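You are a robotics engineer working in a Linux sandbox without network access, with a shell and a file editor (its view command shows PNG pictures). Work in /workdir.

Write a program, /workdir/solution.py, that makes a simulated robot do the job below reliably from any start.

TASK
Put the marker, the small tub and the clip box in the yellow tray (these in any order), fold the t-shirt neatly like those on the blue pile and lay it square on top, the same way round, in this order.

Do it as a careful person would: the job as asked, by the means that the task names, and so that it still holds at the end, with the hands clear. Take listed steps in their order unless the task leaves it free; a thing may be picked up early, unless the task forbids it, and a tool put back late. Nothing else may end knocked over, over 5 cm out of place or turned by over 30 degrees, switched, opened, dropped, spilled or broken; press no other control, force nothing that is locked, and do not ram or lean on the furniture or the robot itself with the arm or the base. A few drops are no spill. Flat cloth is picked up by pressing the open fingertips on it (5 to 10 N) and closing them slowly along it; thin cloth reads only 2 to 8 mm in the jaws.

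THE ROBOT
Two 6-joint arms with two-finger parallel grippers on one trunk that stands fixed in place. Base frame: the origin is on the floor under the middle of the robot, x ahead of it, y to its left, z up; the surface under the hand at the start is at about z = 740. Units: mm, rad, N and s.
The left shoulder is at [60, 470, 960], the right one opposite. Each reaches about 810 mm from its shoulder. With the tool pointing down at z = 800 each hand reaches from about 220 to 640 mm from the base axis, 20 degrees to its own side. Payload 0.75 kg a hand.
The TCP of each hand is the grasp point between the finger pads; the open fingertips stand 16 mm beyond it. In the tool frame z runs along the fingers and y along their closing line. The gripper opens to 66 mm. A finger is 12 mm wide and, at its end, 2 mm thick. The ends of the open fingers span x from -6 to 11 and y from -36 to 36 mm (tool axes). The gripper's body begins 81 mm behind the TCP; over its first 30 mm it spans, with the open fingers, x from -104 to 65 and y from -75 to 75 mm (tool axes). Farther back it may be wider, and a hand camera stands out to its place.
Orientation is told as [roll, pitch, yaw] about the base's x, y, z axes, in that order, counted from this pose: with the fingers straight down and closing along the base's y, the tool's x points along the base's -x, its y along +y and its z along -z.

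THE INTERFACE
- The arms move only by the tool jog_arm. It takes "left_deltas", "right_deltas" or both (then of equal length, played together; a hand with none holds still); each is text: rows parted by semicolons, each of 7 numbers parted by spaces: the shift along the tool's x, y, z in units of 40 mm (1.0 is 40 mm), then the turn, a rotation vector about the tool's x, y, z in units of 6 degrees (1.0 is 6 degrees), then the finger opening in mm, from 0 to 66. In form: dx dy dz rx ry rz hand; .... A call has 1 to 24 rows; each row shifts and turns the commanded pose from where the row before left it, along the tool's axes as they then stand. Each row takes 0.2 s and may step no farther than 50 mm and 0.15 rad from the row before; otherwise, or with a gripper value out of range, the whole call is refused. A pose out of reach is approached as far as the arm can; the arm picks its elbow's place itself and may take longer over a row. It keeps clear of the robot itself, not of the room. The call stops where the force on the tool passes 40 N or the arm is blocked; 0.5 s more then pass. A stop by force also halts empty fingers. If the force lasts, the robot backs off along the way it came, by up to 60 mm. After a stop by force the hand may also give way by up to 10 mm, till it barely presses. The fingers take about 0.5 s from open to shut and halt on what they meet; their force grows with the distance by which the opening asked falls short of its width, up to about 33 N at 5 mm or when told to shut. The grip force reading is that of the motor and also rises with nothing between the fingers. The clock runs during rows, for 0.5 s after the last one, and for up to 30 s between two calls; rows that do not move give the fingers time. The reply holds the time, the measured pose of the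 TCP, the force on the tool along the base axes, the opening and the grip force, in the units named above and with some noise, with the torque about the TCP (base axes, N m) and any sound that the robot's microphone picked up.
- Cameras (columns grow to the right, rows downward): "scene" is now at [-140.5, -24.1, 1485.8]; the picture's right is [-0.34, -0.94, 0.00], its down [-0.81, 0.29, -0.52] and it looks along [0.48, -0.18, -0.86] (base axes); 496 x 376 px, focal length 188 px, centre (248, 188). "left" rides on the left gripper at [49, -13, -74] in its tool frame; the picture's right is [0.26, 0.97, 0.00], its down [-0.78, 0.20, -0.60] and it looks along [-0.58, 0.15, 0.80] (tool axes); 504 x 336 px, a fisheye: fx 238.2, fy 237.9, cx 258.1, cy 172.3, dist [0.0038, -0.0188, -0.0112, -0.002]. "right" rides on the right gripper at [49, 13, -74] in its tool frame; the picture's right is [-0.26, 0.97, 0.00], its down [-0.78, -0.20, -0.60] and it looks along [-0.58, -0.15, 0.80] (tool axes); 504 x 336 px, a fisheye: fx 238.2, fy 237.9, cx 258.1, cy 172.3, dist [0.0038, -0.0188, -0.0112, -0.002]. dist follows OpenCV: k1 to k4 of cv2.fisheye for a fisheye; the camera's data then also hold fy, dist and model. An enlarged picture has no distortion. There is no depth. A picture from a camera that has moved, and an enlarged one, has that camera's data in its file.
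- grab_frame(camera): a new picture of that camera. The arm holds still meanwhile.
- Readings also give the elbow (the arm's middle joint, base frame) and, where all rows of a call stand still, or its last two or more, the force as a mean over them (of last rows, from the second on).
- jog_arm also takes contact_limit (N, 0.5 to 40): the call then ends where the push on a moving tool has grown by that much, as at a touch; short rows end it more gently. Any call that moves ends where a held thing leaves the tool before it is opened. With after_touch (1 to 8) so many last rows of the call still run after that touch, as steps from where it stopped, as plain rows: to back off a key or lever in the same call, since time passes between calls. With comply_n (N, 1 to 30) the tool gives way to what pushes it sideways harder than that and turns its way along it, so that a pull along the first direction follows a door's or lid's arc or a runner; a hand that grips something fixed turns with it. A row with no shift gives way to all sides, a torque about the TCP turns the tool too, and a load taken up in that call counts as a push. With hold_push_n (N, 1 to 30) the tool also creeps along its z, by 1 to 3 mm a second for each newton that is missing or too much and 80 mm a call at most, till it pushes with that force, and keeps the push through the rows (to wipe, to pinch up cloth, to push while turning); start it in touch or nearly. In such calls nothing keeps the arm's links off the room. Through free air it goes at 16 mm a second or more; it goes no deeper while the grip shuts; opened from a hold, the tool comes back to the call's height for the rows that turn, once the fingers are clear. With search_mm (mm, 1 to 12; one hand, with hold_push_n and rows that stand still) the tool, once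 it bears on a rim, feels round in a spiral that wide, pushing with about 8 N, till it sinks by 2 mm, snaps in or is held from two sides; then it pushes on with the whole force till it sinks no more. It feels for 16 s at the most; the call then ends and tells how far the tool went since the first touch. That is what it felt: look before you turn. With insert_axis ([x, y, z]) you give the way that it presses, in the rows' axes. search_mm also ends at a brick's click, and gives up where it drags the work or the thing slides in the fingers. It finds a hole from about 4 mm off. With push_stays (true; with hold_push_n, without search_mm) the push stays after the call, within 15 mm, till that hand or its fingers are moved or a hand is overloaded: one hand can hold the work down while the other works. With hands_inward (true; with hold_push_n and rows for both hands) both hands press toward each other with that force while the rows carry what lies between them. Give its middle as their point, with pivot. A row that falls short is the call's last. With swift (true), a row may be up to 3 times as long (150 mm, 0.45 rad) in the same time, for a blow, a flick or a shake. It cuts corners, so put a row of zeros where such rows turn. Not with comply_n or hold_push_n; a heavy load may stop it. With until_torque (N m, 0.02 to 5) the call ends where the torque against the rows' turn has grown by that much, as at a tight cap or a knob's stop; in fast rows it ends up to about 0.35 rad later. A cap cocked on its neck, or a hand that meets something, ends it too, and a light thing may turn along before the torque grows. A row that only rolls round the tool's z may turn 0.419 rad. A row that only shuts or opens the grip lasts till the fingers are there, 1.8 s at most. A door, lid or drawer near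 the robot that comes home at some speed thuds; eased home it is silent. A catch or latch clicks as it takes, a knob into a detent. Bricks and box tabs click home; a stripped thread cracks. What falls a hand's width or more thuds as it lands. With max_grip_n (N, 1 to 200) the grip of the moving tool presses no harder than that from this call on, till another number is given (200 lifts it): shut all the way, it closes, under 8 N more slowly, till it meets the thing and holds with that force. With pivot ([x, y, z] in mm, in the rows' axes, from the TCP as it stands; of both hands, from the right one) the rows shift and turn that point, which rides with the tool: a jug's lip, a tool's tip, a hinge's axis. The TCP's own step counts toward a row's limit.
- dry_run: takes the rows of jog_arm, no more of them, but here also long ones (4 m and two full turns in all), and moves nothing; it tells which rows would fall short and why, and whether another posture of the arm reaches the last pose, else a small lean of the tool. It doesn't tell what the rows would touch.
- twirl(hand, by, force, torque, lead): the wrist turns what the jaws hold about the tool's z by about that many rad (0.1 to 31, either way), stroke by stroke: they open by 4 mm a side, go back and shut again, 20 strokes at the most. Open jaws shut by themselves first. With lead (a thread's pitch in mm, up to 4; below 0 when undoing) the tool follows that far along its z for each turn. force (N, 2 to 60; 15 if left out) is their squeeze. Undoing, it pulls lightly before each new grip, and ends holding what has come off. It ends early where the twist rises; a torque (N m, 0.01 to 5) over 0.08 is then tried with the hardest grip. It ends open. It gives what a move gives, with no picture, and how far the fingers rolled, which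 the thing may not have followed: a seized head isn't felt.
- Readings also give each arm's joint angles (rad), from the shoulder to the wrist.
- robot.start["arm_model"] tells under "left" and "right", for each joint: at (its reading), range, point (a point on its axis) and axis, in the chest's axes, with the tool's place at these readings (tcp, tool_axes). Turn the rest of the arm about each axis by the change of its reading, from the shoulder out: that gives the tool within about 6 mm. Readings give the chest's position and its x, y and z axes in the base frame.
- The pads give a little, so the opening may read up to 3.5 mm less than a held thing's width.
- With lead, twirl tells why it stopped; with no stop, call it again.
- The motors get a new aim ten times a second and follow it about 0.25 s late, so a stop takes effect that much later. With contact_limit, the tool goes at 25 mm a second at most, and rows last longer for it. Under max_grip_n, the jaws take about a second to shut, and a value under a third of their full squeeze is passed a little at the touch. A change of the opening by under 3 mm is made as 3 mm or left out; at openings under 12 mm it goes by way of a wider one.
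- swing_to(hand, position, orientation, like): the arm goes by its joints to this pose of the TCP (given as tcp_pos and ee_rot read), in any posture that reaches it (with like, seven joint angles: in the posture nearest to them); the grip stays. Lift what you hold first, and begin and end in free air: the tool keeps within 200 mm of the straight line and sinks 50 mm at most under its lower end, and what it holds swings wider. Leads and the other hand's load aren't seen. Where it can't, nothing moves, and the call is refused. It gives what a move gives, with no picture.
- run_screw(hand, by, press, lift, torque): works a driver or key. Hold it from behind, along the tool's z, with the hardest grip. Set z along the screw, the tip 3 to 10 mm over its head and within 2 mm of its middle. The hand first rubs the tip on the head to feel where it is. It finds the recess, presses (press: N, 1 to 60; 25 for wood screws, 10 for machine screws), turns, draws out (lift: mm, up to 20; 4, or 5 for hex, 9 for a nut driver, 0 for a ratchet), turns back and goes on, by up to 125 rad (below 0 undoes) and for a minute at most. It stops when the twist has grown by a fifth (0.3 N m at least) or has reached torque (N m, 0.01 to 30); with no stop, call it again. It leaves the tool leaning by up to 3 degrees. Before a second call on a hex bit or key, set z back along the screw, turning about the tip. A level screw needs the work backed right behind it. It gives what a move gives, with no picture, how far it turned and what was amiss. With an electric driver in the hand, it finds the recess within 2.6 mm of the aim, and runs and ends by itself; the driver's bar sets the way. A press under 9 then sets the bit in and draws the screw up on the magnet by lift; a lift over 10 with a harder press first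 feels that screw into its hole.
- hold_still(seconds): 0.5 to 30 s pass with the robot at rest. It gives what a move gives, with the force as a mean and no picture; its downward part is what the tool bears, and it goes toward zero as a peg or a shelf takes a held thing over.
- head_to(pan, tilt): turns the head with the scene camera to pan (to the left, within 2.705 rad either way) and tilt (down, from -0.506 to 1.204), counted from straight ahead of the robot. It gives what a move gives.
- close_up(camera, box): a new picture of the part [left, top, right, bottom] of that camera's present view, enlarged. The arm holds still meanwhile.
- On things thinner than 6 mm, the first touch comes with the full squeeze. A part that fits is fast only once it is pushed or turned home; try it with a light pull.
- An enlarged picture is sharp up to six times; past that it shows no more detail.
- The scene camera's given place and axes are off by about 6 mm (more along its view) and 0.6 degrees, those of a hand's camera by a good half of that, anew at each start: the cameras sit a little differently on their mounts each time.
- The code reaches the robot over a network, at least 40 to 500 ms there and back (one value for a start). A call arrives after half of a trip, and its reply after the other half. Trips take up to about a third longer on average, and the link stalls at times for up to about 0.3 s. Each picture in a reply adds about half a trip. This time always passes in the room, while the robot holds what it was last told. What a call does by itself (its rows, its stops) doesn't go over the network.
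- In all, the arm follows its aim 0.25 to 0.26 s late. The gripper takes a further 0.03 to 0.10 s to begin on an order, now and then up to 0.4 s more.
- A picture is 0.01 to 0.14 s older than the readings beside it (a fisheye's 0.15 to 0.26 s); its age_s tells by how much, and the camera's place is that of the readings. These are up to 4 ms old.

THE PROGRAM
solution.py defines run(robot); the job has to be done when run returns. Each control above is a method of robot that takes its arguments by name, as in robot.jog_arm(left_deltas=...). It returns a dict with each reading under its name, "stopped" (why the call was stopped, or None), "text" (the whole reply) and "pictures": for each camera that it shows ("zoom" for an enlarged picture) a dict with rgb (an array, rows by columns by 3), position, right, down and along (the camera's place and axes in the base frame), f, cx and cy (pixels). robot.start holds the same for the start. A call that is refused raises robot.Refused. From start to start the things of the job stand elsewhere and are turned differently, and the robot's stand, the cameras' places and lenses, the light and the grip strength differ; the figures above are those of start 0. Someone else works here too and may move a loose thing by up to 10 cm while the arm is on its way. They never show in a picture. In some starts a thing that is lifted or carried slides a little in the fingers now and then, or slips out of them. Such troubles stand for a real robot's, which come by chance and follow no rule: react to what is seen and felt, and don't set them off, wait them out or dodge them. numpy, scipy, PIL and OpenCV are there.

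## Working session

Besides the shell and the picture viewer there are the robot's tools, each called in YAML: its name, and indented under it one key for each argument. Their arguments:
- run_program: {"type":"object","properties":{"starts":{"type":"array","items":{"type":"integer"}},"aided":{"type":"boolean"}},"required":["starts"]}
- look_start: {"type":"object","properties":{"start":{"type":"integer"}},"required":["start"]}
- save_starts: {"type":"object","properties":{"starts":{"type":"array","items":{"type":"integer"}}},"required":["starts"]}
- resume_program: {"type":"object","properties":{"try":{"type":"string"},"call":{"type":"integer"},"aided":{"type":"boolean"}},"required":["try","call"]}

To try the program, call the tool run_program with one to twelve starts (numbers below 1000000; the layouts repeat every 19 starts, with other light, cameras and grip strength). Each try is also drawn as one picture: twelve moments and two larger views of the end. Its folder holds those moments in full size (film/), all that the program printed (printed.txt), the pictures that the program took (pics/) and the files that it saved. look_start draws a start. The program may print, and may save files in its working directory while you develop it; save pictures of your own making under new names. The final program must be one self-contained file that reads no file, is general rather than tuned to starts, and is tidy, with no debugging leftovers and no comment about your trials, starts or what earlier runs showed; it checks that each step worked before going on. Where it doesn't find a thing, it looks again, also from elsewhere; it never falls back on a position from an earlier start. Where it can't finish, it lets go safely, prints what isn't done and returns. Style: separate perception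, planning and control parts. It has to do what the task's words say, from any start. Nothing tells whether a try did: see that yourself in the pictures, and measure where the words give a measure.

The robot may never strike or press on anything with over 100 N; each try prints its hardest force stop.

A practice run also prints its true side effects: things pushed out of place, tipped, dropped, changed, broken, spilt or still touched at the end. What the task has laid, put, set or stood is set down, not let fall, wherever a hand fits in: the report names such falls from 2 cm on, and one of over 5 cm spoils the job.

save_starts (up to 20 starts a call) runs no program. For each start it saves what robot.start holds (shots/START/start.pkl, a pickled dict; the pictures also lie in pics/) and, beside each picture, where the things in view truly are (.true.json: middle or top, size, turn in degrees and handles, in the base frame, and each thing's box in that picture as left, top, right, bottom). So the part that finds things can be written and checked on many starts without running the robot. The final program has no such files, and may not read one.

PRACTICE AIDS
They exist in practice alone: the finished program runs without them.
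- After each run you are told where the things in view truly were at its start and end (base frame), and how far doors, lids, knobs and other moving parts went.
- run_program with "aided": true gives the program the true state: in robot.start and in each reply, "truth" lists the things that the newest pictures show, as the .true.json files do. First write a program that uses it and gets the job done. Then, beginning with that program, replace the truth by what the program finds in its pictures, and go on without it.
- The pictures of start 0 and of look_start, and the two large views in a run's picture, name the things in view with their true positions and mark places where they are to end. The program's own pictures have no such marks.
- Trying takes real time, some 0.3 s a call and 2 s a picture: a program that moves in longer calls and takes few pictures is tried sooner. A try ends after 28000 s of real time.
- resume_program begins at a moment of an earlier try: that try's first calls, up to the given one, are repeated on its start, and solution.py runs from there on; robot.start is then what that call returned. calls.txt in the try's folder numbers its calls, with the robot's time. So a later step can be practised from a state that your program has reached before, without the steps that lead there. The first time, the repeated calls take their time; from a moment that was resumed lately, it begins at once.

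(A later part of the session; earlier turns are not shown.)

```bash
cd /workdir; cat p/b_see.py p/b1_things.py p/b2_cloth.py p/c1_things.py
```

```text
# ---------------------------------------------------------------- perception: cameras

class Camera:
    """A picture with the place and lens of the camera that took it."""

    def __init__(self, picture):
        self.rgb = np.ascontiguousarray(picture['rgb'])
        self.position = np.array(picture['position'], float)
        self.axes = np.array([picture[key] for key in ('right', 'down', 'along')], float).T
        self.focal = vec(picture['f'], picture.get('fy', picture['f']))
        self.centre = vec(picture['cx'], picture['cy'])
        self.fisheye = picture['dist'] if picture.get('model') == 'fisheye' else None

    def placed(self, position, axes):
        other = object.__new__(Camera)
        other.__dict__.update(self.__dict__, position=position, axes=axes)
        return other

    def remounted(self, error):
        """The camera turned and shifted along its own axes."""
        return self.placed(self.position + self.axes @ error[3:6], self.axes @ spin(error[:3]))

    def carried(self, matrix, shift):
        return self.placed(matrix @ self.position + shift, matrix @ self.axes)

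    def local(self, points):
        return (points - self.position) @ self.axes

    def project(self, points):
        local = self.local(points)
        flat, depth = local[..., :2], local[..., 2]
        if self.fisheye is None:
            scale, seen = 1 / np.maximum(depth, 1.0), depth > 1
        else:
            radius = norm(flat) + 1e-9
            angle = np.arctan2(radius, depth)
            scale, seen = angle * np.polyval([*self.fisheye[::-1], 1], angle ** 2) / radius, angle < 1.0
        return np.where(seen[..., None], self.centre + self.focal * flat * scale[..., None], -99.0)

    def hit(self, rays, z=TABLE):
        """Where rays, given in the camera's axes, meet the level z."""
        rays = rays @ self.axes.T
        return (self.position + rays * ((z - self.position[2]) / rays[..., 2:]))[..., :2]


class Map:
    """A grid over a part of the table, for views from above: rows run along -x, columns along -y."""

    def __init__(self, x_range, y_range, step):
        self.corner, self.step = vec(x_range[1], y_range[1]), step
        self.xy = np.stack(np.meshgrid(np.arange(x_range[1], x_range[0], -step),
                                       np.arange(y_range[1], y_range[0], -step), indexing='ij'), -1)

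    def sample(self, camera, image, z=TABLE):
        """The image laid onto the level z, and where it covers the grid."""
        pixel = camera.project(np.dstack([self.xy, np.full(self.xy.shape[:2], z)])).astype(np.float32) - 0.5
        covered = np.all((pixel > 1) & (pixel < vec(*image.shape[1::-1]) - 2), -1)
        return cv2.remap(image, pixel, None, cv2.INTER_LINEAR), covered

    def view(self, cameras, z=TABLE):
        out = np.zeros(self.xy.shape[:2] + (3,), np.uint8)
        for camera in cameras:
            image, covered = self.sample(camera, camera.rgb, z)
            out[covered] = image[covered]
        return out

    def place(self, cells):
        """xy of cells given as OpenCV points (column, row)."""
        return self.corner - self.step * np.asarray(cells, float)[..., ::-1]

    def cell(self, xy):
        return ((self.corner - np.asarray(xy)[..., :2]) / self.step)[..., ::-1]

    def read(self, image, xy):
        return ndimage.map_coordinates(image, np.moveaxis(self.cell(xy), -1, 0)[::-1], float, order=1, mode='nearest')


def channels(rgb):
    return np.moveaxis(rgb.astype(np.float32), -1, 0)


def is_table(rgb):
    r, g, b = channels(cv2.GaussianBlur(rgb, (0, 0), 1))
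    return (g > 70) & (b < 1.02 * g) & (b > 0.5 * g) & (r < 1.3 * g) & (r > 0.75 * g)


def is_blue(rgb):
    r, g, b = channels(rgb)
    return ((b - r) > 0.12 * (b + r + 20)) & (b > 1.08 * g)


def is_dark(rgb):
    return (rgb.max(-1) < 60) & (np.ptp(rgb, axis=-1) < 18)


def blobs(mask, least=1):
    """The connected parts of a mask that have at least so many cells, the largest first."""
    _, labels, stats, _ = cv2.connectedComponentsWithStats(mask.astype(np.uint8))
    areas = stats[1:, cv2.CC_STAT_AREA]
    return [labels == k + 1 for k in np.argsort(-areas) if areas[k] >= least]


def outline(grid, blob):
    contours = cv2.findContours(blob.astype(np.uint8), cv2.RETR_EXTERNAL, cv2.CHAIN_APPROX_NONE)[0]
    return grid.place(max(contours, key=len)[:, 0])


# ---------------------------------------------------------------- perception: calibration

class Calibration:
    """Finds the offsets of the joints and the camera mounts from the grain of the table top,
    which the hands' cameras and the scene camera see alike."""

    PATCH = 22
    SCENE_SPREAD = [0.4] * 3 + [4.5] * 3
    ARM_SPREAD = [1, 1, 1, 3, 3, 3] + [10, 10, 3] + [0.25] * 3 + [2.5] * 3

    def __init__(self):
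        self.scene = np.zeros(6)
        self.arm = {hand: np.zeros(9) for hand in HANDS}
        self.mount = {hand: np.zeros(6) for hand in HANDS}
        self.grid = Map((TABLE_FRONT + 10, 900), (-985, 510), 1.5)

    def tool_error(self, hand, tcp, axes):
        return arm_error(joint_axes(hand, tcp, axes), self.arm[hand])

    def grain(self, camera):
        brightness = np.log(camera.rgb[..., :2].mean(-1, dtype=np.float32) + 10)
        bare = cv2.erode(is_table(camera.rgb).astype(np.float32), np.ones((7, 7)))
        both, covered = self.grid.sample(camera, np.dstack([brightness, bare]))
        weight = (covered & (both[..., 1] > 0.9)).astype(np.float32)
        if camera.fisheye is not None:
            weight *= norm(self.grid.xy - camera.position[:2]) < 2 * (camera.position[2] - TABLE)
        fine, coarse = (cv2.GaussianBlur(both[..., 0] * weight, (0, 0), sigma)
                        / (cv2.GaussianBlur(weight, (0, 0), sigma) + 1e-4) for sigma in (1.3, 6))
        return np.clip(fine - coarse, -0.03, 0.03) * weight, weight

    def match(self, camera, reference, search):
        """Rays of the camera to patches of the table, and the patches' places in the reference."""
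        grain, weight = self.grain(camera)
        half, margin = self.PATCH, self.PATCH + search
        usable = cv2.blur(weight * reference[1], (2 * half, 2 * half)) > 0.8
        rays, places = [], []
        for row in range(margin, grain.shape[0] - margin, half):
            for col in range(margin, grain.shape[1] - margin, half):
                if not usable[row, col]:
                    continue
                score = cv2.matchTemplate(reference[0][row - margin:row + margin, col - margin:col + margin],
                                          grain[row - half:row + half, col - half:col + half], cv2.TM_CCOEFF_NORMED)
                _, best, _, (u, v) = cv2.minMaxLoc(score)
                if best > 0.35 and 0 < u < 2 * search and 0 < v < 2 * search:
                    fine = [(a - c) / (2 * (a - 2 * b + c) - 1e-9) for a, b, c in (score[v, u - 1:u + 2], score[v - 1:v + 2, u])]
                    rays.append(camera.local(at(self.grid.xy[row, col])))
                    places.append(self.grid.place(vec(col + u, row + v) - search + fine))
        return np.array(rays), np.array(places)

    def refine(self, camera, reference, error):
        """Matches from coarse to fine; gives the camera's error and the rays and places that agree with it."""
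        for search, tolerances in ((24, (10, 3, 1.5)), (8, (1.5,)), (4, (1.5,))):
            rays, places = self.match(camera.remounted(error), reference, search)
            if len(rays) < 10:
                return error, [], []
            for tolerance in tolerances:
                error = least_squares(lambda e: np.r_[(camera.remounted(e).hit(rays) - places).ravel(), e[:3] / 5, e[3:] / 15],
                                      error, loss='cauchy', f_scale=tolerance).x
        agree = norm(camera.remounted(error).hit(rays) - places) < 2.5
        agree &= agree.mean() >= 0.7
        return error, rays[agree], places[agree]

    def register(self, camera, reference, likely):
        """The best match from the likely error of the camera or, if that is poor, from others round it."""
        best = likely, [], []
        for guess in [likely] + [vec(*(6 * toward(angle)), 0, 0, 0, 0) for angle in range(0, 360, 60)]:
            best = max(best, self.refine(camera, reference, guess), key=lambda found: len(found[1]))
            if len(best[1]) >= 45:
                break
        return best

    def solve(self, scene_views, shots):
        """shots: (hand, read TCP, read tool axes, camera).  Tells whether there was enough to go by."""
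        reference = np.zeros((2,) + self.grid.xy.shape[:2], np.float32)
        for view in scene_views:
            seen = np.array(self.grain(view))
            reference = np.where(seen[1] > 0, seen, reference)
        scene, pairs, likely = scene_views[0], [], {hand: np.zeros(6) for hand in HANDS}
        for hand, tcp, axes, camera in shots:
            error, rays, places = self.register(camera, reference, likely[hand])
            if len(rays) >= 30:
                likely[hand] = error
                pairs.append((hand, joint_axes(hand, tcp, axes), camera, rays, scene.local(np.c_[places, np.full(len(places), TABLE)])))
        if any(sum(pair[0] == hand for pair in pairs) < 3 for hand in HANDS):
            return False
        spread = vec(*self.SCENE_SPREAD, *self.ARM_SPREAD, *self.ARM_SPREAD)
        usual = {hand: vec(450, 300 * SIDE[hand], 800) for hand in HANDS}

        def misfit(values):
            self.scene = values[:6]
            self.arm = {LEFT: values[6:15], RIGHT: values[21:30]}
            self.mount = {LEFT: values[15:21], RIGHT: values[30:36]}
            true_scene, out = scene.remounted(self.scene), [values / spread]
            for hand, joints, camera, rays, scene_rays in pairs:
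                true = camera.remounted(self.mount[hand]).carried(*arm_error(joints, self.arm[hand]))
                out.append((true.hit(rays) - true_scene.hit(scene_rays)).ravel() / 2.5)
            for hand, tcp in usual.items():
                matrix, shift = self.tool_error(hand, tcp, TOOL_DOWN)
                out.append((matrix @ tcp + shift - tcp) * vec(0.3, 0.3, 1.5))
            return np.concatenate(out)

        misfit(least_squares(misfit, np.zeros(len(spread)), loss='soft_l1', x_scale=spread, ftol=1e-4).x)
        return True



# ---------------------------------------------------------------- perception: the tray and the small things

@dataclass(frozen=True)
class Kind:
    """A thing known by the hue of its coloured part: a block with round corners, longest along u."""
    name: str
    hues: tuple
    size: tuple
    corner: float
    heights: tuple

    def coloured(self, rgb):
        hue, saturation, value = channels(cv2.cvtColor(rgb.astype(np.float32), cv2.COLOR_RGB2HSV))
        return ((hue - self.hues[0]) % 360 < self.hues[1] - self.hues[0]) & (saturation > 0.62) & (value > 30)

    def distance(self, frame, xy):
        """How far the points lie outside the thing."""
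        beyond = abs(frame.local(xy)) - vec(*self.size) / 2 + self.corner
        return norm(np.maximum(beyond, 0)) + np.minimum(beyond.max(-1), 0) - self.corner

    def extent(self, frame, eye, level):
        """How far the thing, seen from eye against the level, extends in each of the compass directions."""
        own = abs(COMPASS @ frame.axes.T) @ (vec(*self.size) / 2 - self.corner) + self.corner
        scales = (eye[2] - level) / (eye[2] - TABLE - vec(*self.heights))
        return COMPASS @ eye[:2] + np.outer(scales, COMPASS @ (frame.origin - eye[:2]) + own).max(0)


COMPASS = toward(np.arange(0.0, 360.0, 10.0)).T
TRAY = Kind('tray', (33, 58), (220, 150), 10, (2, 30))
TUB = Kind('small tub', (100, 165), (50, 50), 25, (36, 47))
BOX = Kind('clip box', (9, 31), (70, 45), 1, (1, 28))
MARKER = Kind('marker', (-15, 8), (118, 14), 3, (3, 16))


def locate(kind, camera):
    """The frame of the thing in this picture, or None."""
    grid, level = Map((TABLE_FRONT - 30, TABLE_BACK), (-350, TABLE_LEFT + 50), 1.0), TABLE + np.mean(kind.heights)
    layers, covered = grid.sample(camera, np.dstack([kind.coloured(camera.rgb), is_dark(camera.rgb)]).astype(np.float32), level)
    hidden = cv2.dilate((~covered | (layers[..., 1] > 0.5)).astype(np.uint8), np.ones((7, 7)))
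    mask = cv2.morphologyEx((covered & (layers[..., 0] > 0.5)).astype(np.uint8), cv2.MORPH_OPEN, np.ones((3, 3)))
    best, least = None, 5.0
    for blob in blobs(cv2.morphologyEx(mask, cv2.MORPH_CLOSE, np.ones((9, 9))), 0.25 * np.prod(kind.size))[:3]:
        points = outline(grid, blob)
        outermost = points[np.argmax(points @ COMPASS.T, 0)]
        extent, cut_off = np.sum(outermost * COMPASS, 1) + 0.5, grid.read(hidden, outermost) > 0.5

        def misfit(values):
            x, y, angle, swell = values
            excess = kind.extent(Frame((x, y), angle), camera.position, level) + swell - extent
            return np.r_[np.where(cut_off & (excess > 0), 0.03 * excess, excess), swell, swell]

        middle, long_way, _ = main_axis(grid.xy[blob])
        fit = least_squares(misfit, vec(*middle, long_way + 90, 0), loss='cauchy', f_scale=2.5)
        error = np.percentile(abs(fit.fun), 70) + 0.5 * abs(fit.x[3])
        if error < least and cut_off.mean() < 0.6:
            best, least = Frame(fit.x[:2], wrap(fit.x[2], 180)), error
    return best


# ---------------------------------------------------------------- perception: cloth

def edge_points(*lines):
    """Points along lines of (u, v) corners that run round the cloth with u growing at the collar,
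    and the directions into the cloth."""
    points, inward = [], []
    for line in lines:
        for a, b in zip(np.array(line, float), np.array(line[1:], float)):
            count = max(int(norm(b - a) / 6), 1)
            points += list(a + np.outer(np.arange(count) + 0.5, b - a) / count)
            inward += [unit(vec(a[1] - b[1], b[0] - a[0]))] * count
    return np.array(points), np.array(inward)


SHIRT_LENGTH = 681.0
SHOULDER_LINE = [(0, 23), (45, 17), (77, 0), (86, 17), (170, 48)]
NECK = edge_points([(-u, v) for u, v in SHOULDER_LINE[::-1]], SHOULDER_LINE)
PRINT_LENGTH, PRINT_PLACE, PRINT_SLANT = 143.0, vec(-3.5, 189), 1.6
PILE_HALF, PILE_LENGTH, PILE_HEIGHT = 143.0, 372.0, 39.0
TABLE_MAP = Map((170, TABLE_BACK), (TABLE_RIGHT, TABLE_LEFT + 25), 1.25)


def find_prints(grid, rgb):
    """The frames, with their origin between the collar's tips, of all shirts whose chest print lies flat in view."""
    red, _, blue = channels(rgb)
    cloth = is_blue(rgb)
    if not cloth.any():
        return []
    ink = ndimage.binary_fill_holes(cloth) & ~cloth & (red > 1.3 * np.median(red[cloth]))
    white, orange = ink & (blue > 0.85 * red), ink & (blue < 0.75 * red)
    gap = np.ones((int(11 / grid.step),) * 2)
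    frames = []
    for word in blobs(cv2.morphologyEx(white.astype(np.uint8), cv2.MORPH_CLOSE, gap), 1200 / grid.step ** 2):
        middle, along, length = main_axis(grid.xy[word & white & (red > 0.6 * np.percentile(red[word & white], 90))])
        frame = Frame(middle, along + 90)
        small_print = frame.local(grid.xy[orange])
        small_print = small_print[norm(small_print) < 70]
        if abs(length - PRINT_LENGTH) < 30 and len(small_print):
            frames.append(Frame(middle, wrap(frame.angle + PRINT_SLANT + 180 * (np.median(small_print[:, 1]) < 0))).moved(-PRINT_PLACE))
    return frames


class Cloth:
    """The outline of the largest piece of blue cloth in a view from above."""

    def __init__(self, grid, rgb, ignore=False):
        self.grid = grid
        parts = blobs(is_blue(rgb) & ~np.asarray(ignore), 10000 / grid.step ** 2)
        if not parts:
            raise Failure('the t-shirt is not to be seen')
        self.mask = ndimage.binary_fill_holes(parts[0])
        self.depth = grid.step * (ndimage.distance_transform_edt(self.mask) - ndimage.distance_transform_edt(~self.mask)
                                  - self.mask + 0.5)

    def inside(self, xy):
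        """How far inside the outline the points lie."""
        return self.grid.read(self.depth, np.atleast_2d(xy))

    def fit(self, edge, rough):
        """The frame near the rough one in which the edge lies on the outline, and the share of the edge that does."""
        def frame(values):
            return rough.moved(PRINT_PLACE + values[:2], values[2]).moved(-PRINT_PLACE)

        fit = least_squares(lambda values: np.r_[self.inside(frame(values).place(edge[0])), values * vec(0.7, 0.1, 1.5)],
                            np.zeros(3), loss='cauchy', f_scale=4)
        return frame(fit.x), np.mean(abs(fit.fun[:-3]) < 6)

    def end(self, frame, starts, way):
        """For each start (u, v), how far the cloth goes on from there in the direction way of the frame."""
        steps = np.arange(0.0, 600.0)
        return np.array([steps[np.argmax(self.inside(frame.place(start + np.outer(steps, way))) < 0)] for start in starts])

    def outermost_hold(self, direction, opening):
        """The place farthest out in the direction where both open fingertips stand on the cloth, and the hand's yaw."""
        places = self.grid.xy[(self.depth > 9) & (self.depth < 60) & (self.grid.xy[..., 0] > TABLE_FRONT + 35)]
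        best = (-np.inf,)
        for yaw in direction + np.arange(-90.0, 90.0, 5.0):
            spread = opening / 2 * toward(yaw + 90)
            margin = np.minimum(self.inside(places + spread), self.inside(places - spread))
            merit = places @ toward(direction) + 2 * np.minimum(margin, 11)
            best = max(best, (merit.max(), *places[np.argmax(merit)], yaw))
        return vec(*best[1:3]), best[3]


# ---------------------------------------------------------------- planning: the tray and the small things

@dataclass(frozen=True)
class Item:
    """How a small thing is taken: its width, the fingertips' height, the jaws' opening, the turns from its length
    and the shifts along it that a grasp may have, and its place (u, v) in the tray."""
    kind: Kind
    width: float
    height: float
    opening: float
    turns: tuple
    shifts: tuple
    slot: tuple
    rolls: bool = False


ITEMS = (Item(TUB, 49, 16, 66, tuple(range(-90, 90, 10)), (0,), (55, 25)),
         Item(BOX, 44, 6, 64, (0, -8, 8), (0, -12, 12), (-45, 22)),
         Item(MARKER, 17, 4, 42, (0, -10, 10, -20, 20, -30, 30), (0, -15, 15, -30, 30, -45, 45), (0, -40), rolls=True))
TRAY_FLOOR = 4.0
TRAY_HANDLE = (108, 0)
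TRAY_ASIDE = Frame((795, 460), 90)


@dataclass(frozen=True)
class Grasp:
    """shift is the grasp's distance from the thing's middle along the yaw; lean is (ahead, to the left)."""
    xy: np.ndarray
    yaw: float
    shift: float
    lean: np.ndarray

    def above(self, height):
        return at(self.xy, height), self.yaw, self.lean[0] * toward(self.yaw) + self.lean[1] * toward(self.yaw + 90)


def plan_grasp(item, frame, others):
    """The grasp of the left hand that is within reach, leans least and keeps clear of the others (kind, frame)."""
    leans = np.stack(np.meshgrid(np.arange(-45.0, 46), np.arange(-40.0, 41)), -1).reshape(-1, 2)
    outward, best = azimuth(LEFT, frame.origin), (np.inf, None)
    for turn in item.turns:
        yaw = outward + wrap(frame.angle - 90 + turn - outward, 180)
        axes = np.array([toward(yaw), toward(yaw + 90)])
        for shift in item.shifts:
            xy = frame.place((shift, 0))
            fingers = xy + np.outer([-1, 1], axes[1]) * (item.opening / 2 + 4)
            crowding = sum(np.maximum(12 - kind.distance(other, fingers), 0).sum() for kind, other in others)
            beyond, straight, stretched = strain(LEFT, at(xy, item.height), leans @ axes)
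            costs = (3 * beyond + straight + stretched + abs(leans) @ (0.05, 0.15 if item.rolls else 0.4) + 2 * crowding
                     + 0.1 * abs(shift) + (0.01 * abs(yaw - outward) if item.kind is TUB else 0.2 * abs(turn)))
            k = np.argmin(costs)
            if costs[k] < best[0] and beyond[k] < 25:
                best = costs[k], Grasp(xy, yaw, np.copysign(shift, (xy - frame.origin) @ axes[0]), leans[k])
    if best[1] is None:
        raise Failure(f'the {item.kind.name} is out of reach')
    return best[1]


def plan_set_down(item, grasp, tray):
    """The hand's pose that sets the thing level in its place in the tray."""
    slot = tray.place(item.slot)
    if item.kind is TUB:
        yaw = grasp.yaw + azimuth(LEFT, slot) - azimuth(LEFT, grasp.xy)
    else:
        yaw = grasp.yaw + wrap(tray.angle - 90 - grasp.yaw, 180)
    return Grasp(slot + grasp.shift * toward(yaw), yaw, grasp.shift, grasp.lean * (1, not item.rolls))


def lies_in(tray, kind, frame):
    ends = frame.place(np.outer([-1, 1], ((kind.size[0] - kind.size[1]) / 2, 0)))
    return TRAY.distance(tray, ends).max() < 4 - kind.size[1] / 2
```

```bash
cd /workdir; cat p/x_dbg.py p/x_var.py; cat tmp/t_dp.py; cat tmp/fin.py; cat mock.py; cat ms.py
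```

```text
import time, pickle, os
IDS={0: [354.1, 222.8, 1072.1, 329.2, -130.4, 1048.8], 1: [305.0, 737.0, 983.3, 329.9, -128.7, 998.6], 2: [450.2, 300.6, 998.9, 283.9, -59.3, 1045.0], 3: [367.2, 200.7, 1031.5, 277.9, -83.5, 1074.4], 4: [417.5, 282.0, 1011.6, 330.4, -127.6, 1036.7], 5: [369.7, 194.3, 1008.8, 335.3, -113.4, 996.2], 6: [356.6, 218.8, 1002.2, 281.6, -70.2, 1080.9], 7: [385.3, 249.2, 1050.6, 282.7, -64.9, 1040.4], 8: [260.1, 128.5, 1080.5, 341.7, -92.0, 995.2], 9: [378.4, 177.3, 1003.9, 341.7, -93.5, 1040.7], 10: [356.9, 217.4, 1002.0, 279.7, -76.4, 1082.1], 11: [301.1, 187.9, 1089.4, 337.8, -105.3, 1031.4], 12: [359.2, 214.0, 1019.8, 341.0, -95.0, 1002.4], 13: [307.2, 177.3, 1090.3, 282.4, -65.7, 1086.2], 14: [358.5, 216.1, 993.2, 344.2, -82.5, 996.6], 15: [362.2, 208.7, 1004.9, 335.0, -114.7, 1001.7], 16: [406.9, 212.5, 993.4, 343.2, -87.0, 1009.6], 17: [354.7, 221.9, 1019.4, 278.6, -80.2, 1084.8], 18: [300.9, 744.0, 1068.7, 333.3, -119.1, 985.3]}
import builtins
_LOG=open('log.txt','w'); _T0=time.time(); _N=[0]
np.set_printoptions(precision=1,suppress=True,linewidth=200)
def log(*a): builtins.print(*a,file=_LOG,flush=True)
def start_id(robot):
    v=np.array(robot.start['left_tcp_pos']+robot.start['right_tcp_pos'])
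    return min(IDS,key=lambda i:np.linalg.norm(v-IDS[i]))
_send=Body.send
def _logged(s,rows,**o):
    ok=_send(s,rows,**o); r=s.state
    ex=[l for l in r['text'].split('\n') if 'reach' in l or 'sound' in l or 'heard' in l]
    log(f"  #{s.robot.n} t={r['t']:.1f} r={time.time()-_T0:.0f} n={len(next(iter(rows.values())))}",{k:v for k,v in o.items()},*[f"{h[0].upper()}{s.tip(h).round()} e{(s.tip(h)-s.arms[h].tip).round()} a{spin_of(s.pose(h)[1]@s.arms[h].axes.T).round()} F{np.round(r[h+'_force'])} w{s.width(h)}" for h in rows],r['stopped'] or '',*ex)
    return ok
Body.send=_logged
class Spy:
    def __init__(s,r): s.r=r; s.truth=r.start.get('truth'); s.n=0
    def __getattr__(s,k):
        f=getattr(s.r,k)
        if k in('start','Refused'): return f
        def g(**kw):
            s.n+=1; o=f(**kw)
            if k in('grab_frame','close_up'): s.truth=o.get('truth')
            return o
        return g
_init=Body.__init__
Body.__init__=lambda s,r:_init(s,Spy(r))
def truth(b,name,key='centre'):
    for t in b.robot.truth or []:
        if t['name']==name and key in t: return t
def save(name,obj):
    _N[0]+=1; fn=f'm{_N[0]:02d}_{name}'
    if isinstance(obj,np.ndarray): cv2.imwrite(fn+'.png',obj[:,:,::-1])
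    else: pickle.dump(obj,open(fn+'.pkl','wb'))
def note(b,name):
    log('##',name,'call',b.robot.n,'t',b.state['t'],'real',round(time.time()-_T0))
def show(x):
    if isinstance(x,Frame): return f'F({x.origin[0]:.0f},{x.origin[1]:.0f};{x.angle:.1f})'
    if isinstance(x,(tuple,list)): return '('+', '.join(map(show,x))+')'
    if isinstance(x,dict): return '{'+', '.join(f'{k}:{show(v)}' for k,v in x.items())+'}'
    if isinstance(x,(Kind,)): return x.name
    if isinstance(x,Item): return x.kind.name
    if isinstance(x,float): return f'{x:.1f}'
    if isinstance(x,Hold): return f'H({x.xy[0]:.0f},{x.xy[1]:.0f};{x.yaw:.0f};{x.tilt.round()})'
    return str(x)[:90]
def trace(cls,name,after=None,args=True):
    f=getattr(cls,name)
    def g(s,*a,**k):
        b=getattr(s,'body',s); note(b,f'{cls.__name__}.{name} '+(show(a) if args else ''))
        try: o=f(s,*a,**k)
        except Exception as e:
            log('!!',cls.__name__,name,repr(e)); raise
        log('=>',name,show(o))
        if after: after(s,b,o,*a)
        return o
    setattr(cls,name,g)
_look=Body.look; LOOKS=[]
def _keep(s,c,r):
    cam=_look(s,c,r); LOOKS.append(dict(cam=cam.__dict__,truth=s.robot.truth)); return cam
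Body.look=_keep
def piles(b):
    P=sorted([t for t in b.robot.truth or [] if t['name'].startswith('folded')],key=lambda t:-t['centre'][2])
    log('PILE',[(t['centre'],t['yaw']+90) for t in P])
def _seen(s,b,o,*a):
    save('see',LOOKS[-2:]); 
    if DRAW: save('top',WIDE.view([as_cam(l) for l in LOOKS[-2:]],TABLE+a[0]))
def as_cam(l):
    c=object.__new__(Camera); c.__dict__.update(l['cam']); return c
WIDE=Map((170,940),(-640,560),1.5); DRAW=True
def _piled(s,b,o,*a): piles(b); save('pile',LOOKS[-1])
trace(Body,'calibrate',lambda s,b,o:save('cal',(b.calibration.scene,b.calibration.arm,b.calibration.mount)))
for n in 'find hover fill slide'.split(): trace(Tidying,n)
trace(Tidying,'put_in',args=False)
trace(Pile,'find',_piled)
for n in 'draw push put_back'.split(): trace(Pile,n)
trace(Folding,'see',_seen)
for n in 'pinch shake_out fold_across see_folded put_down lay_on_pile'.split(): trace(Folding,n)
_covered=Pile.covered_by
def _cov(s,shirt,h):
    save('final',LOOKS[-1]); log('LAID',show(shirt),'print in pile frame',s.frame.local(shirt.origin)+vec(0,186),round(shirt.angle-s.frame.angle,1)); _covered(s,shirt,h)
Pile.covered_by=_cov
_run=run
def run(robot):
    if 'variant' in globals(): variant(start_id(robot))
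    _run(robot); log('END',round(time.time()-_T0))
STARTS=[0,2,3,4,6,7,9,10,11,12,13,16]
V={}
def variant(st):
    global FOLD_MARGIN
    k=STARTS.index(st) if st in STARTS else 0
    V.update(high=k%2,margin=(16,32)[k//2%2],stretch=(1.02,1.05,1.035)[k//4],square=k//4==2); FOLD_MARGIN=V['margin']; log('VARIANT',V)
def plan_laying(shirt, fold, holds, pile):
    middle = np.mean([hold.xy for hold in holds.values()], 0)
    level, turn = shirt.local(middle)[1] - fold / 2 - 16, (pile.angle - shirt.angle) % 360
    def over_pile(*places): return [(pile.place((u, level)), turn, PILE_HEIGHT + height) for u, height in places]
    if V['high']: first=[(middle + (0, 40), 15, 300), ((420, 120), 55, 500), ((380, 70), 100, 530), ((390, 30), 140, 540)]+over_pile((100, 500))
    else: first=[(middle + (0, 30), 10, 250), ((430, 100), 50, 430), ((380, 40), 100, 445), ((400, 20), 140, 445)]+over_pile((110, 400))
    legs=carrying(holds, first, over_pile((-50, 330), (-185, 305)), over_pile((-165, 245), (-135, 180), (-70, 130), (15, 85), (90, 52), (121, 32)), stretch=V['stretch'])
    if V['square']:
        for leg in legs:
            for hand in HANDS: leg[hand]=[(t+vec(0,0,SIDE[hand]*8*np.clip((t[2]-TABLE-70)/200,0,1)),y,l) for t,y,l in leg[hand]]
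    return legs
def lay_on_pile(self):
    body, pile = self.body, self.pile
    shirt, fold = self.see_folded()
    holds = self.pinch(plan_side_holds(shirt, fold), {LEFT: 2.6, RIGHT: 5.0}, {RIGHT: 18 * shirt.axes[1]})
    log('PILEFRAME',show(pile.frame),'HOLDS',holds)
    for n,leg,speed,h in zip(('hang','turn','end'),plan_laying(shirt,fold,holds,pile.frame),(200,155,155),(230,170,50)):
        self.carry(leg,speed)
        if n=='hang': body.fingers(HANDS,[0]*2)
        body.look(at(np.mean([body.tip(x) for x in HANDS],0) if n!='end' else pile.frame.origin,h),380 if n!='end' else 320); save('p'+n,LOOKS[-1]['cam']['rgb'])
    self.let_go(22, 10 * pile.frame.axes[0])
    body.park()
    height = PILE_HEIGHT + 20
    rgb = TABLE_MAP.view([body.look(at(pile.frame.origin, height), 320)], TABLE + height)
    pile.covered_by((find_prints(TABLE_MAP, rgb) or [pile.frame.moved((0,-186))])[0], height)
Folding.lay_on_pile=lay_on_pile
trace(Folding,'lay_on_pile')
Pile.put_back=lambda s:None
Tidying.put_back=lambda s:None
import sys; sys.path.insert(0,'.')
from meas import *
exec(open('p/c_plan.py').read()); exec(open('p/c2_shirt.py').read())
def report(holds,legs):
    print(holds)
    mid=np.mean([h.xy for h in holds.values()],0)
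    for leg in legs:
        for l,r in zip(leg[LEFT],leg[RIGHT]):
            out=[];B=[]
            d=unit(l[0]-r[0]); turn=heading(d)-heading(holds[LEFT].xy-holds[RIGHT].xy)
            for hand,(tip,yaw,tilt) in ((LEFT,l),(RIGHT,r)):
                A=tool_axes(yaw,tilt); R0=tool_axes(holds[hand].yaw,holds[hand].tilt); d0=vec(*unit(holds[hand].xy-mid),0)
                e=A@R0.T@d0; pitch=np.degrees(np.arcsin(np.clip(np.cross(d*SIDE[hand],e)@unit(np.cross(d*SIDE[hand],A@R0.T@vec(0,0,1))),-1,1)))
                w=tip-216*A[:,2]; D,sh,fa=arm_angles(hand,w)
                out.append('%s yaw %4d tilt %9s pitch %3d D%3d j5 %3d pen %2d'%(tip.round().astype(int),yaw,tilt.round().astype(int),pitch,D,np.degrees(np.arccos(fa@A[:,2])),overreach(hand,tip,A[None])[0]))
                seg=lambda a,b:np.linspace(a,b,12)
                pts=[(x,45) for x in seg(w,w-300*fa)]+[(x,45) for x in seg(w,tip-100*A[:,2])]+[(tip-112*A[:,2]+A[:,0]*x+A[:,1]*y,22) for x in(-85,-20,45) for y in(-55,0,55)]
                B.append((np.array([x for x,_ in pts]),np.array([r for _,r in pts])))
            (a,ra),(b,rb)=B; print('gap %3d'%(norm(a[:,None]-b)-ra[:,None]-rb).min(),' | '.join(out))
        print('-')
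if __name__=='__main__':
    import time
    sh=Frame((452-360*np.cos(np.radians(92)),80+360),92); sh=Frame((445,440),93)
    h=plan_cross_holds(sh); t=time.time(); L=plan_cross_fold(h); print(time.time()-t); report(h,L)
    sh=Frame((212,232),182); h=plan_side_holds(sh,375); report(h,plan_laying(sh,375,h,PILE_BETWEEN))
import sys; sys.path.insert(0,'.')
from meas import *
# fin.py RUN [starts]
run=sys.argv[1]
ds=sorted(glob.glob(f'runs/{run}*'),key=lambda d:int(re.findall(r'start(\d+)',d)[0]))
if len(sys.argv)>2: ds=[d for d in ds if re.findall(r'start(\d+)',d)[0] in sys.argv[2].split(',')]
ims=[];lab=[]
for d in ds:
    s=re.findall(r'start(\d+)',d)[0]
    f=glob.glob(d+'/m*_final.pkl')
    if not f: continue
    c,T=cam(f[-1]); P=[t for t in T if t['name'].startswith('folded')]
    t=[t for t in T if t['name']=='work t-shirt'][0]
    if P:
        p=max(P,key=lambda t:t['centre'][2])
        if p['centre'][2]<760: print('only bottom')
    else:
        last=[x for x in sorted(glob.glob(d+'/m*_pile.pkl')) if x<f[-1]][-1]
        p=max([t for t in cam(last)[1] if t['name'].startswith('folded')],key=lambda t:t['centre'][2])
    fr=Frame(p['centre'][:2],p['yaw']+90); fr=Frame(fr.place((0,-186)),fr.angle)
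    print(s,'top',t['top_z']-779,'corners',fr.local(t['corners']).round().tolist(),'own',fr.local(t['own_corners']).round().tolist())
    ims.append(box(framed(c,fr,792))); lab.append(s)
print(t)
cv2.imwrite('tmp/b.png',sheet(ims,4,lab))
import sys,os,pickle,json,runpy,numpy as np,glob,cv2
from scipy.spatial.transform import Rotation as Rot
from viz import load
R0=np.diag([-1.,1,-1])
class Refused(Exception): pass
class Mock:
    Refused=Refused
    def __init__(s,st):
        s.start=pickle.load(open(f'/workdir/shots/{st}/start.pkl','rb')); s.truth=json.load(open(f'/workdir/shots/{st}/pics/000_scene.true.json'))['things']; s.start['truth']=s.truth
        s.p={h:np.array(s.start[h+'_tcp_pos']) for h in('left','right')}; s.R={h:Rot.from_euler('xyz',s.start[h+'_ee_rot']).as_matrix()@R0 for h in s.p}; s.w={h:66 for h in s.p}; s.t=0; s.held=0; s.stage='table'
        s.z=[load(f) for f in sorted(glob.glob('/workdir/runs/008_start0/pics/*zoom.png'))]; s.k=0; s.j6={h:None for h in s.p}
    def rep(s):
        r=dict(s.start,stopped=None,t=s.t,pictures={},text='')
        for h in s.p: r.update({h+'_tcp_pos':list(s.p[h]),h+'_ee_rot':list(Rot.from_matrix(s.R[h]@R0).as_euler('xyz')),h+'_gripper_width':max(s.w[h],s.held),h+'_finger_force':33 if s.w[h]<4 else 0})
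        return r
    def jog_arm(s,swift=False,**k):
        for h in s.p:
            if h+'_deltas' not in k: continue
            rows=np.array([[float(x) for x in r.split()] for r in k[h+'_deltas'].split(';')]); assert len(rows)<=24
            worst=(0,); bad=None
            for r in rows:
                m=3 if swift else 1
                assert np.linalg.norm(r[:3])*40<=50*m and np.linalg.norm(r[3:6])*np.radians(6)<=.15*m and 0<=r[6]<=66,r
                s.p[h]=s.p[h]+s.R[h]@r[:3]*40; s.R[h]=s.R[h]@Rot.from_rotvec(r[3:6]*np.radians(6)).as_matrix(); s.w[h]=r[6]
                d=np.linalg.norm(s.p[h]-200*s.R[h][:,2]-[60,470 if h=='left' else -470,960])
                sh=np.array([60,470 if h=='left' else -470,960.]); J=G['joint_axes'](h,s.p[h],s.R[h]); a5=J[4][0]
                j6=np.degrees(np.arctan2(np.cross(a5,s.R[h][:,1])@s.R[h][:,2],a5@s.R[h][:,1]))
                if s.j6[h] is not None: j6=s.j6[h]+(j6-s.j6[h]+180)%360-180
                s.j6[h]=j6; j5=np.degrees(np.arccos(np.clip(J[3][0]@s.R[h][:,2],-1,1))); j4=np.degrees(np.arccos(np.clip(a5@J[1][0],-1,1)))
                if abs(j6)>168 or j5<12 or j5>124 or j4>100: bad=(round(j4),round(j5),round(j6),s.p[h].round().tolist())
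                worst=max(worst,(d,tuple(s.p[h].round().tolist())))
            if bad: print('JOINT',h,bad,'t',round(s.t))
            if worst[0]>603: print('REACH',h,worst[1],round(worst[0]),'t',round(s.t))
        s.t+=.2*len(rows)+.7; return s.rep()
    def swing_to(s,hand,position,orientation,like=None): s.j6[hand]=s.j6[hand] if like else None; s.p[hand]=np.array(position); s.R[hand]=Rot.from_euler('xyz',orientation).as_matrix()@R0; return s.rep()
    def head_to(s,**k): return s.rep()
    def hold_still(s,**k): return s.rep()
    def grab_frame(s,camera): return dict(pictures={camera:load('/workdir/runs/003_start0/pics/010_scene.png') if camera=='scene' else s.start['pictures'][camera]},truth=s.truth)
    def close_up(s,camera,box):
        assert 0<=box[0]<box[2]<=496 and 0<=box[1]<box[3]<=376,box
        s.k+=1; z=s.z[(s.k-1)%4] if s.stage=='table' else s.stage[s.k%len(s.stage)]
        return dict(pictures={'zoom':z},truth=s.truth)
os.makedirs('tmp/mock',exist_ok=True); os.chdir('tmp/mock')
for st in sys.argv[1:]:
    g={'__name__':'sol'}; exec(compile(open('/workdir/solution.py').read(),'/workdir/solution.py','exec'),g); g['Calibration'].solve=lambda *a:True
    G=g; m=Mock(int(st)); g['M']=m; g['load']=load; exec(open('/workdir/fake.py').read(),g)
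    g['run'](m); print(st,'ok',round(m.t))
import sys,glob,cv2,re,numpy as np
from viz import sheet
# ms.py RUN pattern[,pattern] cols [out] [starts]
ds=sorted(glob.glob(f'runs/{sys.argv[1]}*'),key=lambda d:int(re.findall(r'start(\d+)',d)[0]))
if len(sys.argv)>5: ds=[d for d in ds if re.findall(r'start(\d+)',d)[0] in sys.argv[5].split(',')]
cols=int(sys.argv[3]); ims=[];lab=[]
for d in ds:
    fs=sorted(f for p in sys.argv[2].split(',') for f in glob.glob(f'{d}/**/m??_*{p}*.png',recursive=True))
    for f in fs:
        im=cv2.imread(f)
        if 'top_' in f and im.shape[:2]==(514,720):
            o=im.copy()
            for x in range(200,940,100): r=int((940-x)/1.5); cv2.line(o,(0,r),(720,r),(0,0,255),1); cv2.putText(im,str(x),(0,r-2),0,.5,(0,0,255),1)
            for y in range(-600,440,100): r=int((440-y)/1.5); cv2.line(o,(r,0),(r,514),(0,0,255),1); cv2.putText(im,str(y),(r+2,14),0,.5,(0,0,255),1)
            im=cv2.addWeighted(o,.2,im,.8,0)
        s=1500/cols/im.shape[1]; ims.append(cv2.resize(im,None,fx=s,fy=s,interpolation=cv2.INTER_AREA if s<1 else cv2.INTER_CUBIC)); lab.append(re.findall(r'start(\d+)',d)[0]+' '+f.split('/')[-1][1:-4])
cv2.imwrite(sys.argv[4] if len(sys.argv)>4 else 'tmp/a.png',sheet(ims,cols,lab))
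```

```bash
cd /workdir; python3 tmp/fin.py 023; grep -h "VARIANT\|HOLDS\|LAID" runs/023*/log.txt | cut -c1-400
```

```text
2 top 46.0 corners [[-141.0, 374.0], [-133.0, 42.0], [145.0, 46.0], [135.0, 367.0]] own [[59.0, 61.0], [-40.0, 79.0], [49.0, 176.0], [8.0, 112.0]]
3 top 37.0 corners [[-156.0, 371.0], [-133.0, 28.0], [131.0, 23.0], [143.0, 382.0]] own [[4.0, 150.0], [-52.0, 92.0], [23.0, 191.0], [-62.0, 170.0]]
4 top 41.0 corners [[-143.0, 361.0], [-141.0, 38.0], [155.0, 51.0], [142.0, 356.0]] own [[53.0, 50.0], [-28.0, 57.0], [58.0, 159.0], [-27.0, 134.0]]
6 top 44.0 corners [[-155.0, 412.0], [-101.0, 0.0], [162.0, 50.0], [141.0, 377.0]] own [[-127.0, 281.0], [-15.0, 394.0], [71.0, 204.0], [38.0, 103.0]]
7 top 28.0 corners [[-38.0, 473.0], [-100.0, 153.0], [194.0, 87.0], [261.0, 401.0]] own [[134.0, 136.0], [28.0, 197.0], [66.0, 237.0], [42.0, 228.0]]
9 top 43.0 corners [[-150.0, 364.0], [-130.0, 32.0], [149.0, 40.0], [135.0, 377.0]] own [[40.0, 89.0], [-16.0, 88.0], [45.0, 192.0], [-37.0, 149.0]]
10 top 54.0 corners [[-145.0, 429.0], [-136.0, 38.0], [150.0, 54.0], [141.0, 357.0]] own [[-103.0, 244.0], [-32.0, 395.0], [55.0, 170.0], [-18.0, 137.0]]
11 top 43.0 corners [[-151.0, 374.0], [-132.0, 55.0], [140.0, 35.0], [149.0, 370.0]] own [[31.0, 93.0], [-22.0, 114.0], [55.0, 210.0], [-47.0, 155.0]]
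12 top 48.0 corners [[-129.0, 383.0], [-133.0, 44.0], [146.0, 35.0], [142.0, 368.0]] own [[62.0, 76.0], [-2.0, 114.0], [67.0, 180.0], [-32.0, 141.0]]
16 top 56.0 corners [[-122.0, 382.0], [-136.0, 10.0], [157.0, 26.0], [142.0, 361.0]] own [[130.0, 84.0], [51.0, 199.0], [64.0, 120.0], [103.0, 103.0]]
{'name': 'work t-shirt', 'centre': [409.0, -120.0, 791.0], 'corners': [[203.0, -200.0, 811.0], [557.0, -316.0, 779.0], [622.0, -30.0, 774.0], [296.0, 48.0, 798.0]], 'top_z': 835.0, 'own_corners': [[559.0, -40.0, 795.0], [427.0, -84.0, 785.0], [506.0, -94.0, 780.0], [533.0, -61.0, 785.0]], 'lies_open': 0.32, 'neck': [609.0, -189.0, 772.0]}
VARIANT {'high': 0, 'margin': 16, 'stretch': 1.02, 'square': False}
VARIANT {'high': 1, 'margin': 32, 'stretch': 1.05, 'square': False}
PILEFRAME F(434,-143;-13.1) HOLDS {'left': Hold(xy=array([562.1,  80.4]), yaw=np.float64(-178.50995061584308), tilt=array([24.5,  0.6])), 'right': Hold(xy=array([313.9,  86. ]), yaw=np.float64(9.490049384156919), tilt=array([17.8,  3. ]))}
LAID F(621,-185;-15.2) print in pile frame [ 2.  -5.7] -2.1
VARIANT {'high': 0, 'margin': 16, 'stretch': 1.035, 'square': True}
PILEFRAME F(427,-143;-14.6) HOLDS {'left': Hold(xy=array([569.4,  80. ]), yaw=np.float64(-180.61968410918462), tilt=array([26.2, -0.3])), 'right': Hold(xy=array([306.6,  94.9]), yaw=np.float64(7.380315890815382), tilt=array([17.9,  2.3]))}
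LAID F(619,-181;-12.0) print in pile frame [ 10.6 -10. ] 2.6
VARIANT {'high': 1, 'margin': 16, 'stretch': 1.035, 'square': True}
PILEFRAME F(428,-143;-15.4) HOLDS {'left': Hold(xy=array([575.7,  92.3]), yaw=np.float64(-177.96351244795787), tilt=array([25.7,  0.9])), 'right': Hold(xy=array([318.4,  95.2]), yaw=np.float64(10.036487552042132), tilt=array([17.7,  3.1]))}
LAID F(601,-230;-26.2) print in pile frame [-38.2  -4.5] -10.8
VARIANT {'high': 0, 'margin': 32, 'stretch': 1.035, 'square': True}
VARIANT {'high': 1, 'margin': 32, 'stretch': 1.035, 'square': True}
PILEFRAME F(423,-135;-15.3) HOLDS {'left': Hold(xy=array([562. ,  93.3]), yaw=np.float64(-174.7807237651949), tilt=array([21.7,  2. ])), 'right': Hold(xy=array([327.8,  84. ]), yaw=np.float64(13.219276234805108), tilt=array([17.5,  4.1]))}
LAID F(642,-187;-15.3) print in pile frame [  6.5 -38.8] -0.1
VARIANT {'high': 1, 'margin': 16, 'stretch': 1.02, 'square': False}
PILEFRAME F(427,-141;-14.2) HOLDS {'left': Hold(xy=array([581.2,  86.9]), yaw=np.float64(-178.32283250316115), tilt=array([30.5,  0.9])), 'right': Hold(xy=array([318. ,  91.2]), yaw=np.float64(9.677167496838848), tilt=array([17.7,  3. ]))}
LAID F(608,-201;-19.0) print in pile frame [-13.2  -3.3] -4.8
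VARIANT {'high': 0, 'margin': 32, 'stretch': 1.02, 'square': False}
PILEFRAME F(430,-148;-17.1) HOLDS {'left': Hold(xy=array([546.3, 101.3]), yaw=np.float64(-183.1270998553196), tilt=array([11.7, -0.6])), 'right': Hold(xy=array([311.3, 126.2]), yaw=np.float64(19.872900144680386), tilt=array([24.7,  8.9]))}
LAID F(622,-219;-20.2) print in pile frame [-12.1 -18.1] -3.1
VARIANT {'high': 1, 'margin': 32, 'stretch': 1.02, 'square': False}
PILEFRAME F(429,-148;-16.5) HOLDS {'left': Hold(xy=array([558.2,  88.4]), yaw=np.float64(-178.8908774671806), tilt=array([20. ,  0.4])), 'right': Hold(xy=array([307. ,  95.6]), yaw=np.float64(9.109122532819413), tilt=array([17.8,  2.8]))}
LAID F(614,-214;-19.0) print in pile frame [-10.9 -10.4] -2.5
VARIANT {'high': 0, 'margin': 16, 'stretch': 1.05, 'square': False}
PILEFRAME F(425,-132;-15.3) HOLDS {'left': Hold(xy=array([567.5,  90.3]), yaw=np.float64(-182.01405568144), tilt=array([21.2, -0.7])), 'right': Hold(xy=array([312.1, 111.3]), yaw=np.float64(10.985944318560001), tilt=array([24.5,  4.8]))}
LAID F(596,-214;-19.6) print in pile frame [-33.7  -0.1] -4.3
VARIANT {'high': 1, 'margin': 16, 'stretch': 1.05, 'square': False}
PILEFRAME F(431,-143;-14.1) HOLDS {'left': Hold(xy=array([580.8,  83.6]), yaw=np.float64(-178.29303741055304), tilt=array([31.7,  0.9])), 'right': Hold(xy=array([321.6,  87.9]), yaw=np.float64(9.70696258944696), tilt=array([17.7,  3. ]))}
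LAID F(625,-180;-15.0) print in pile frame [ 11.  -10.7] -0.9
VARIANT {'high': 0, 'margin': 32, 'stretch': 1.05, 'square': False}
PILEFRAME F(431,-139;-14.1) HOLDS {'left': Hold(xy=array([553.2,  95. ]), yaw=np.float64(-181.02220936955888), tilt=array([15.7, -0.3])), 'right': Hold(xy=array([305.5, 111.4]), yaw=np.float64(11.97779063044112), tilt=array([21.8,  4.6]))}
LAID F(623,-203;-18.0) print in pile frame [-15.1 -14.9] -3.9
```

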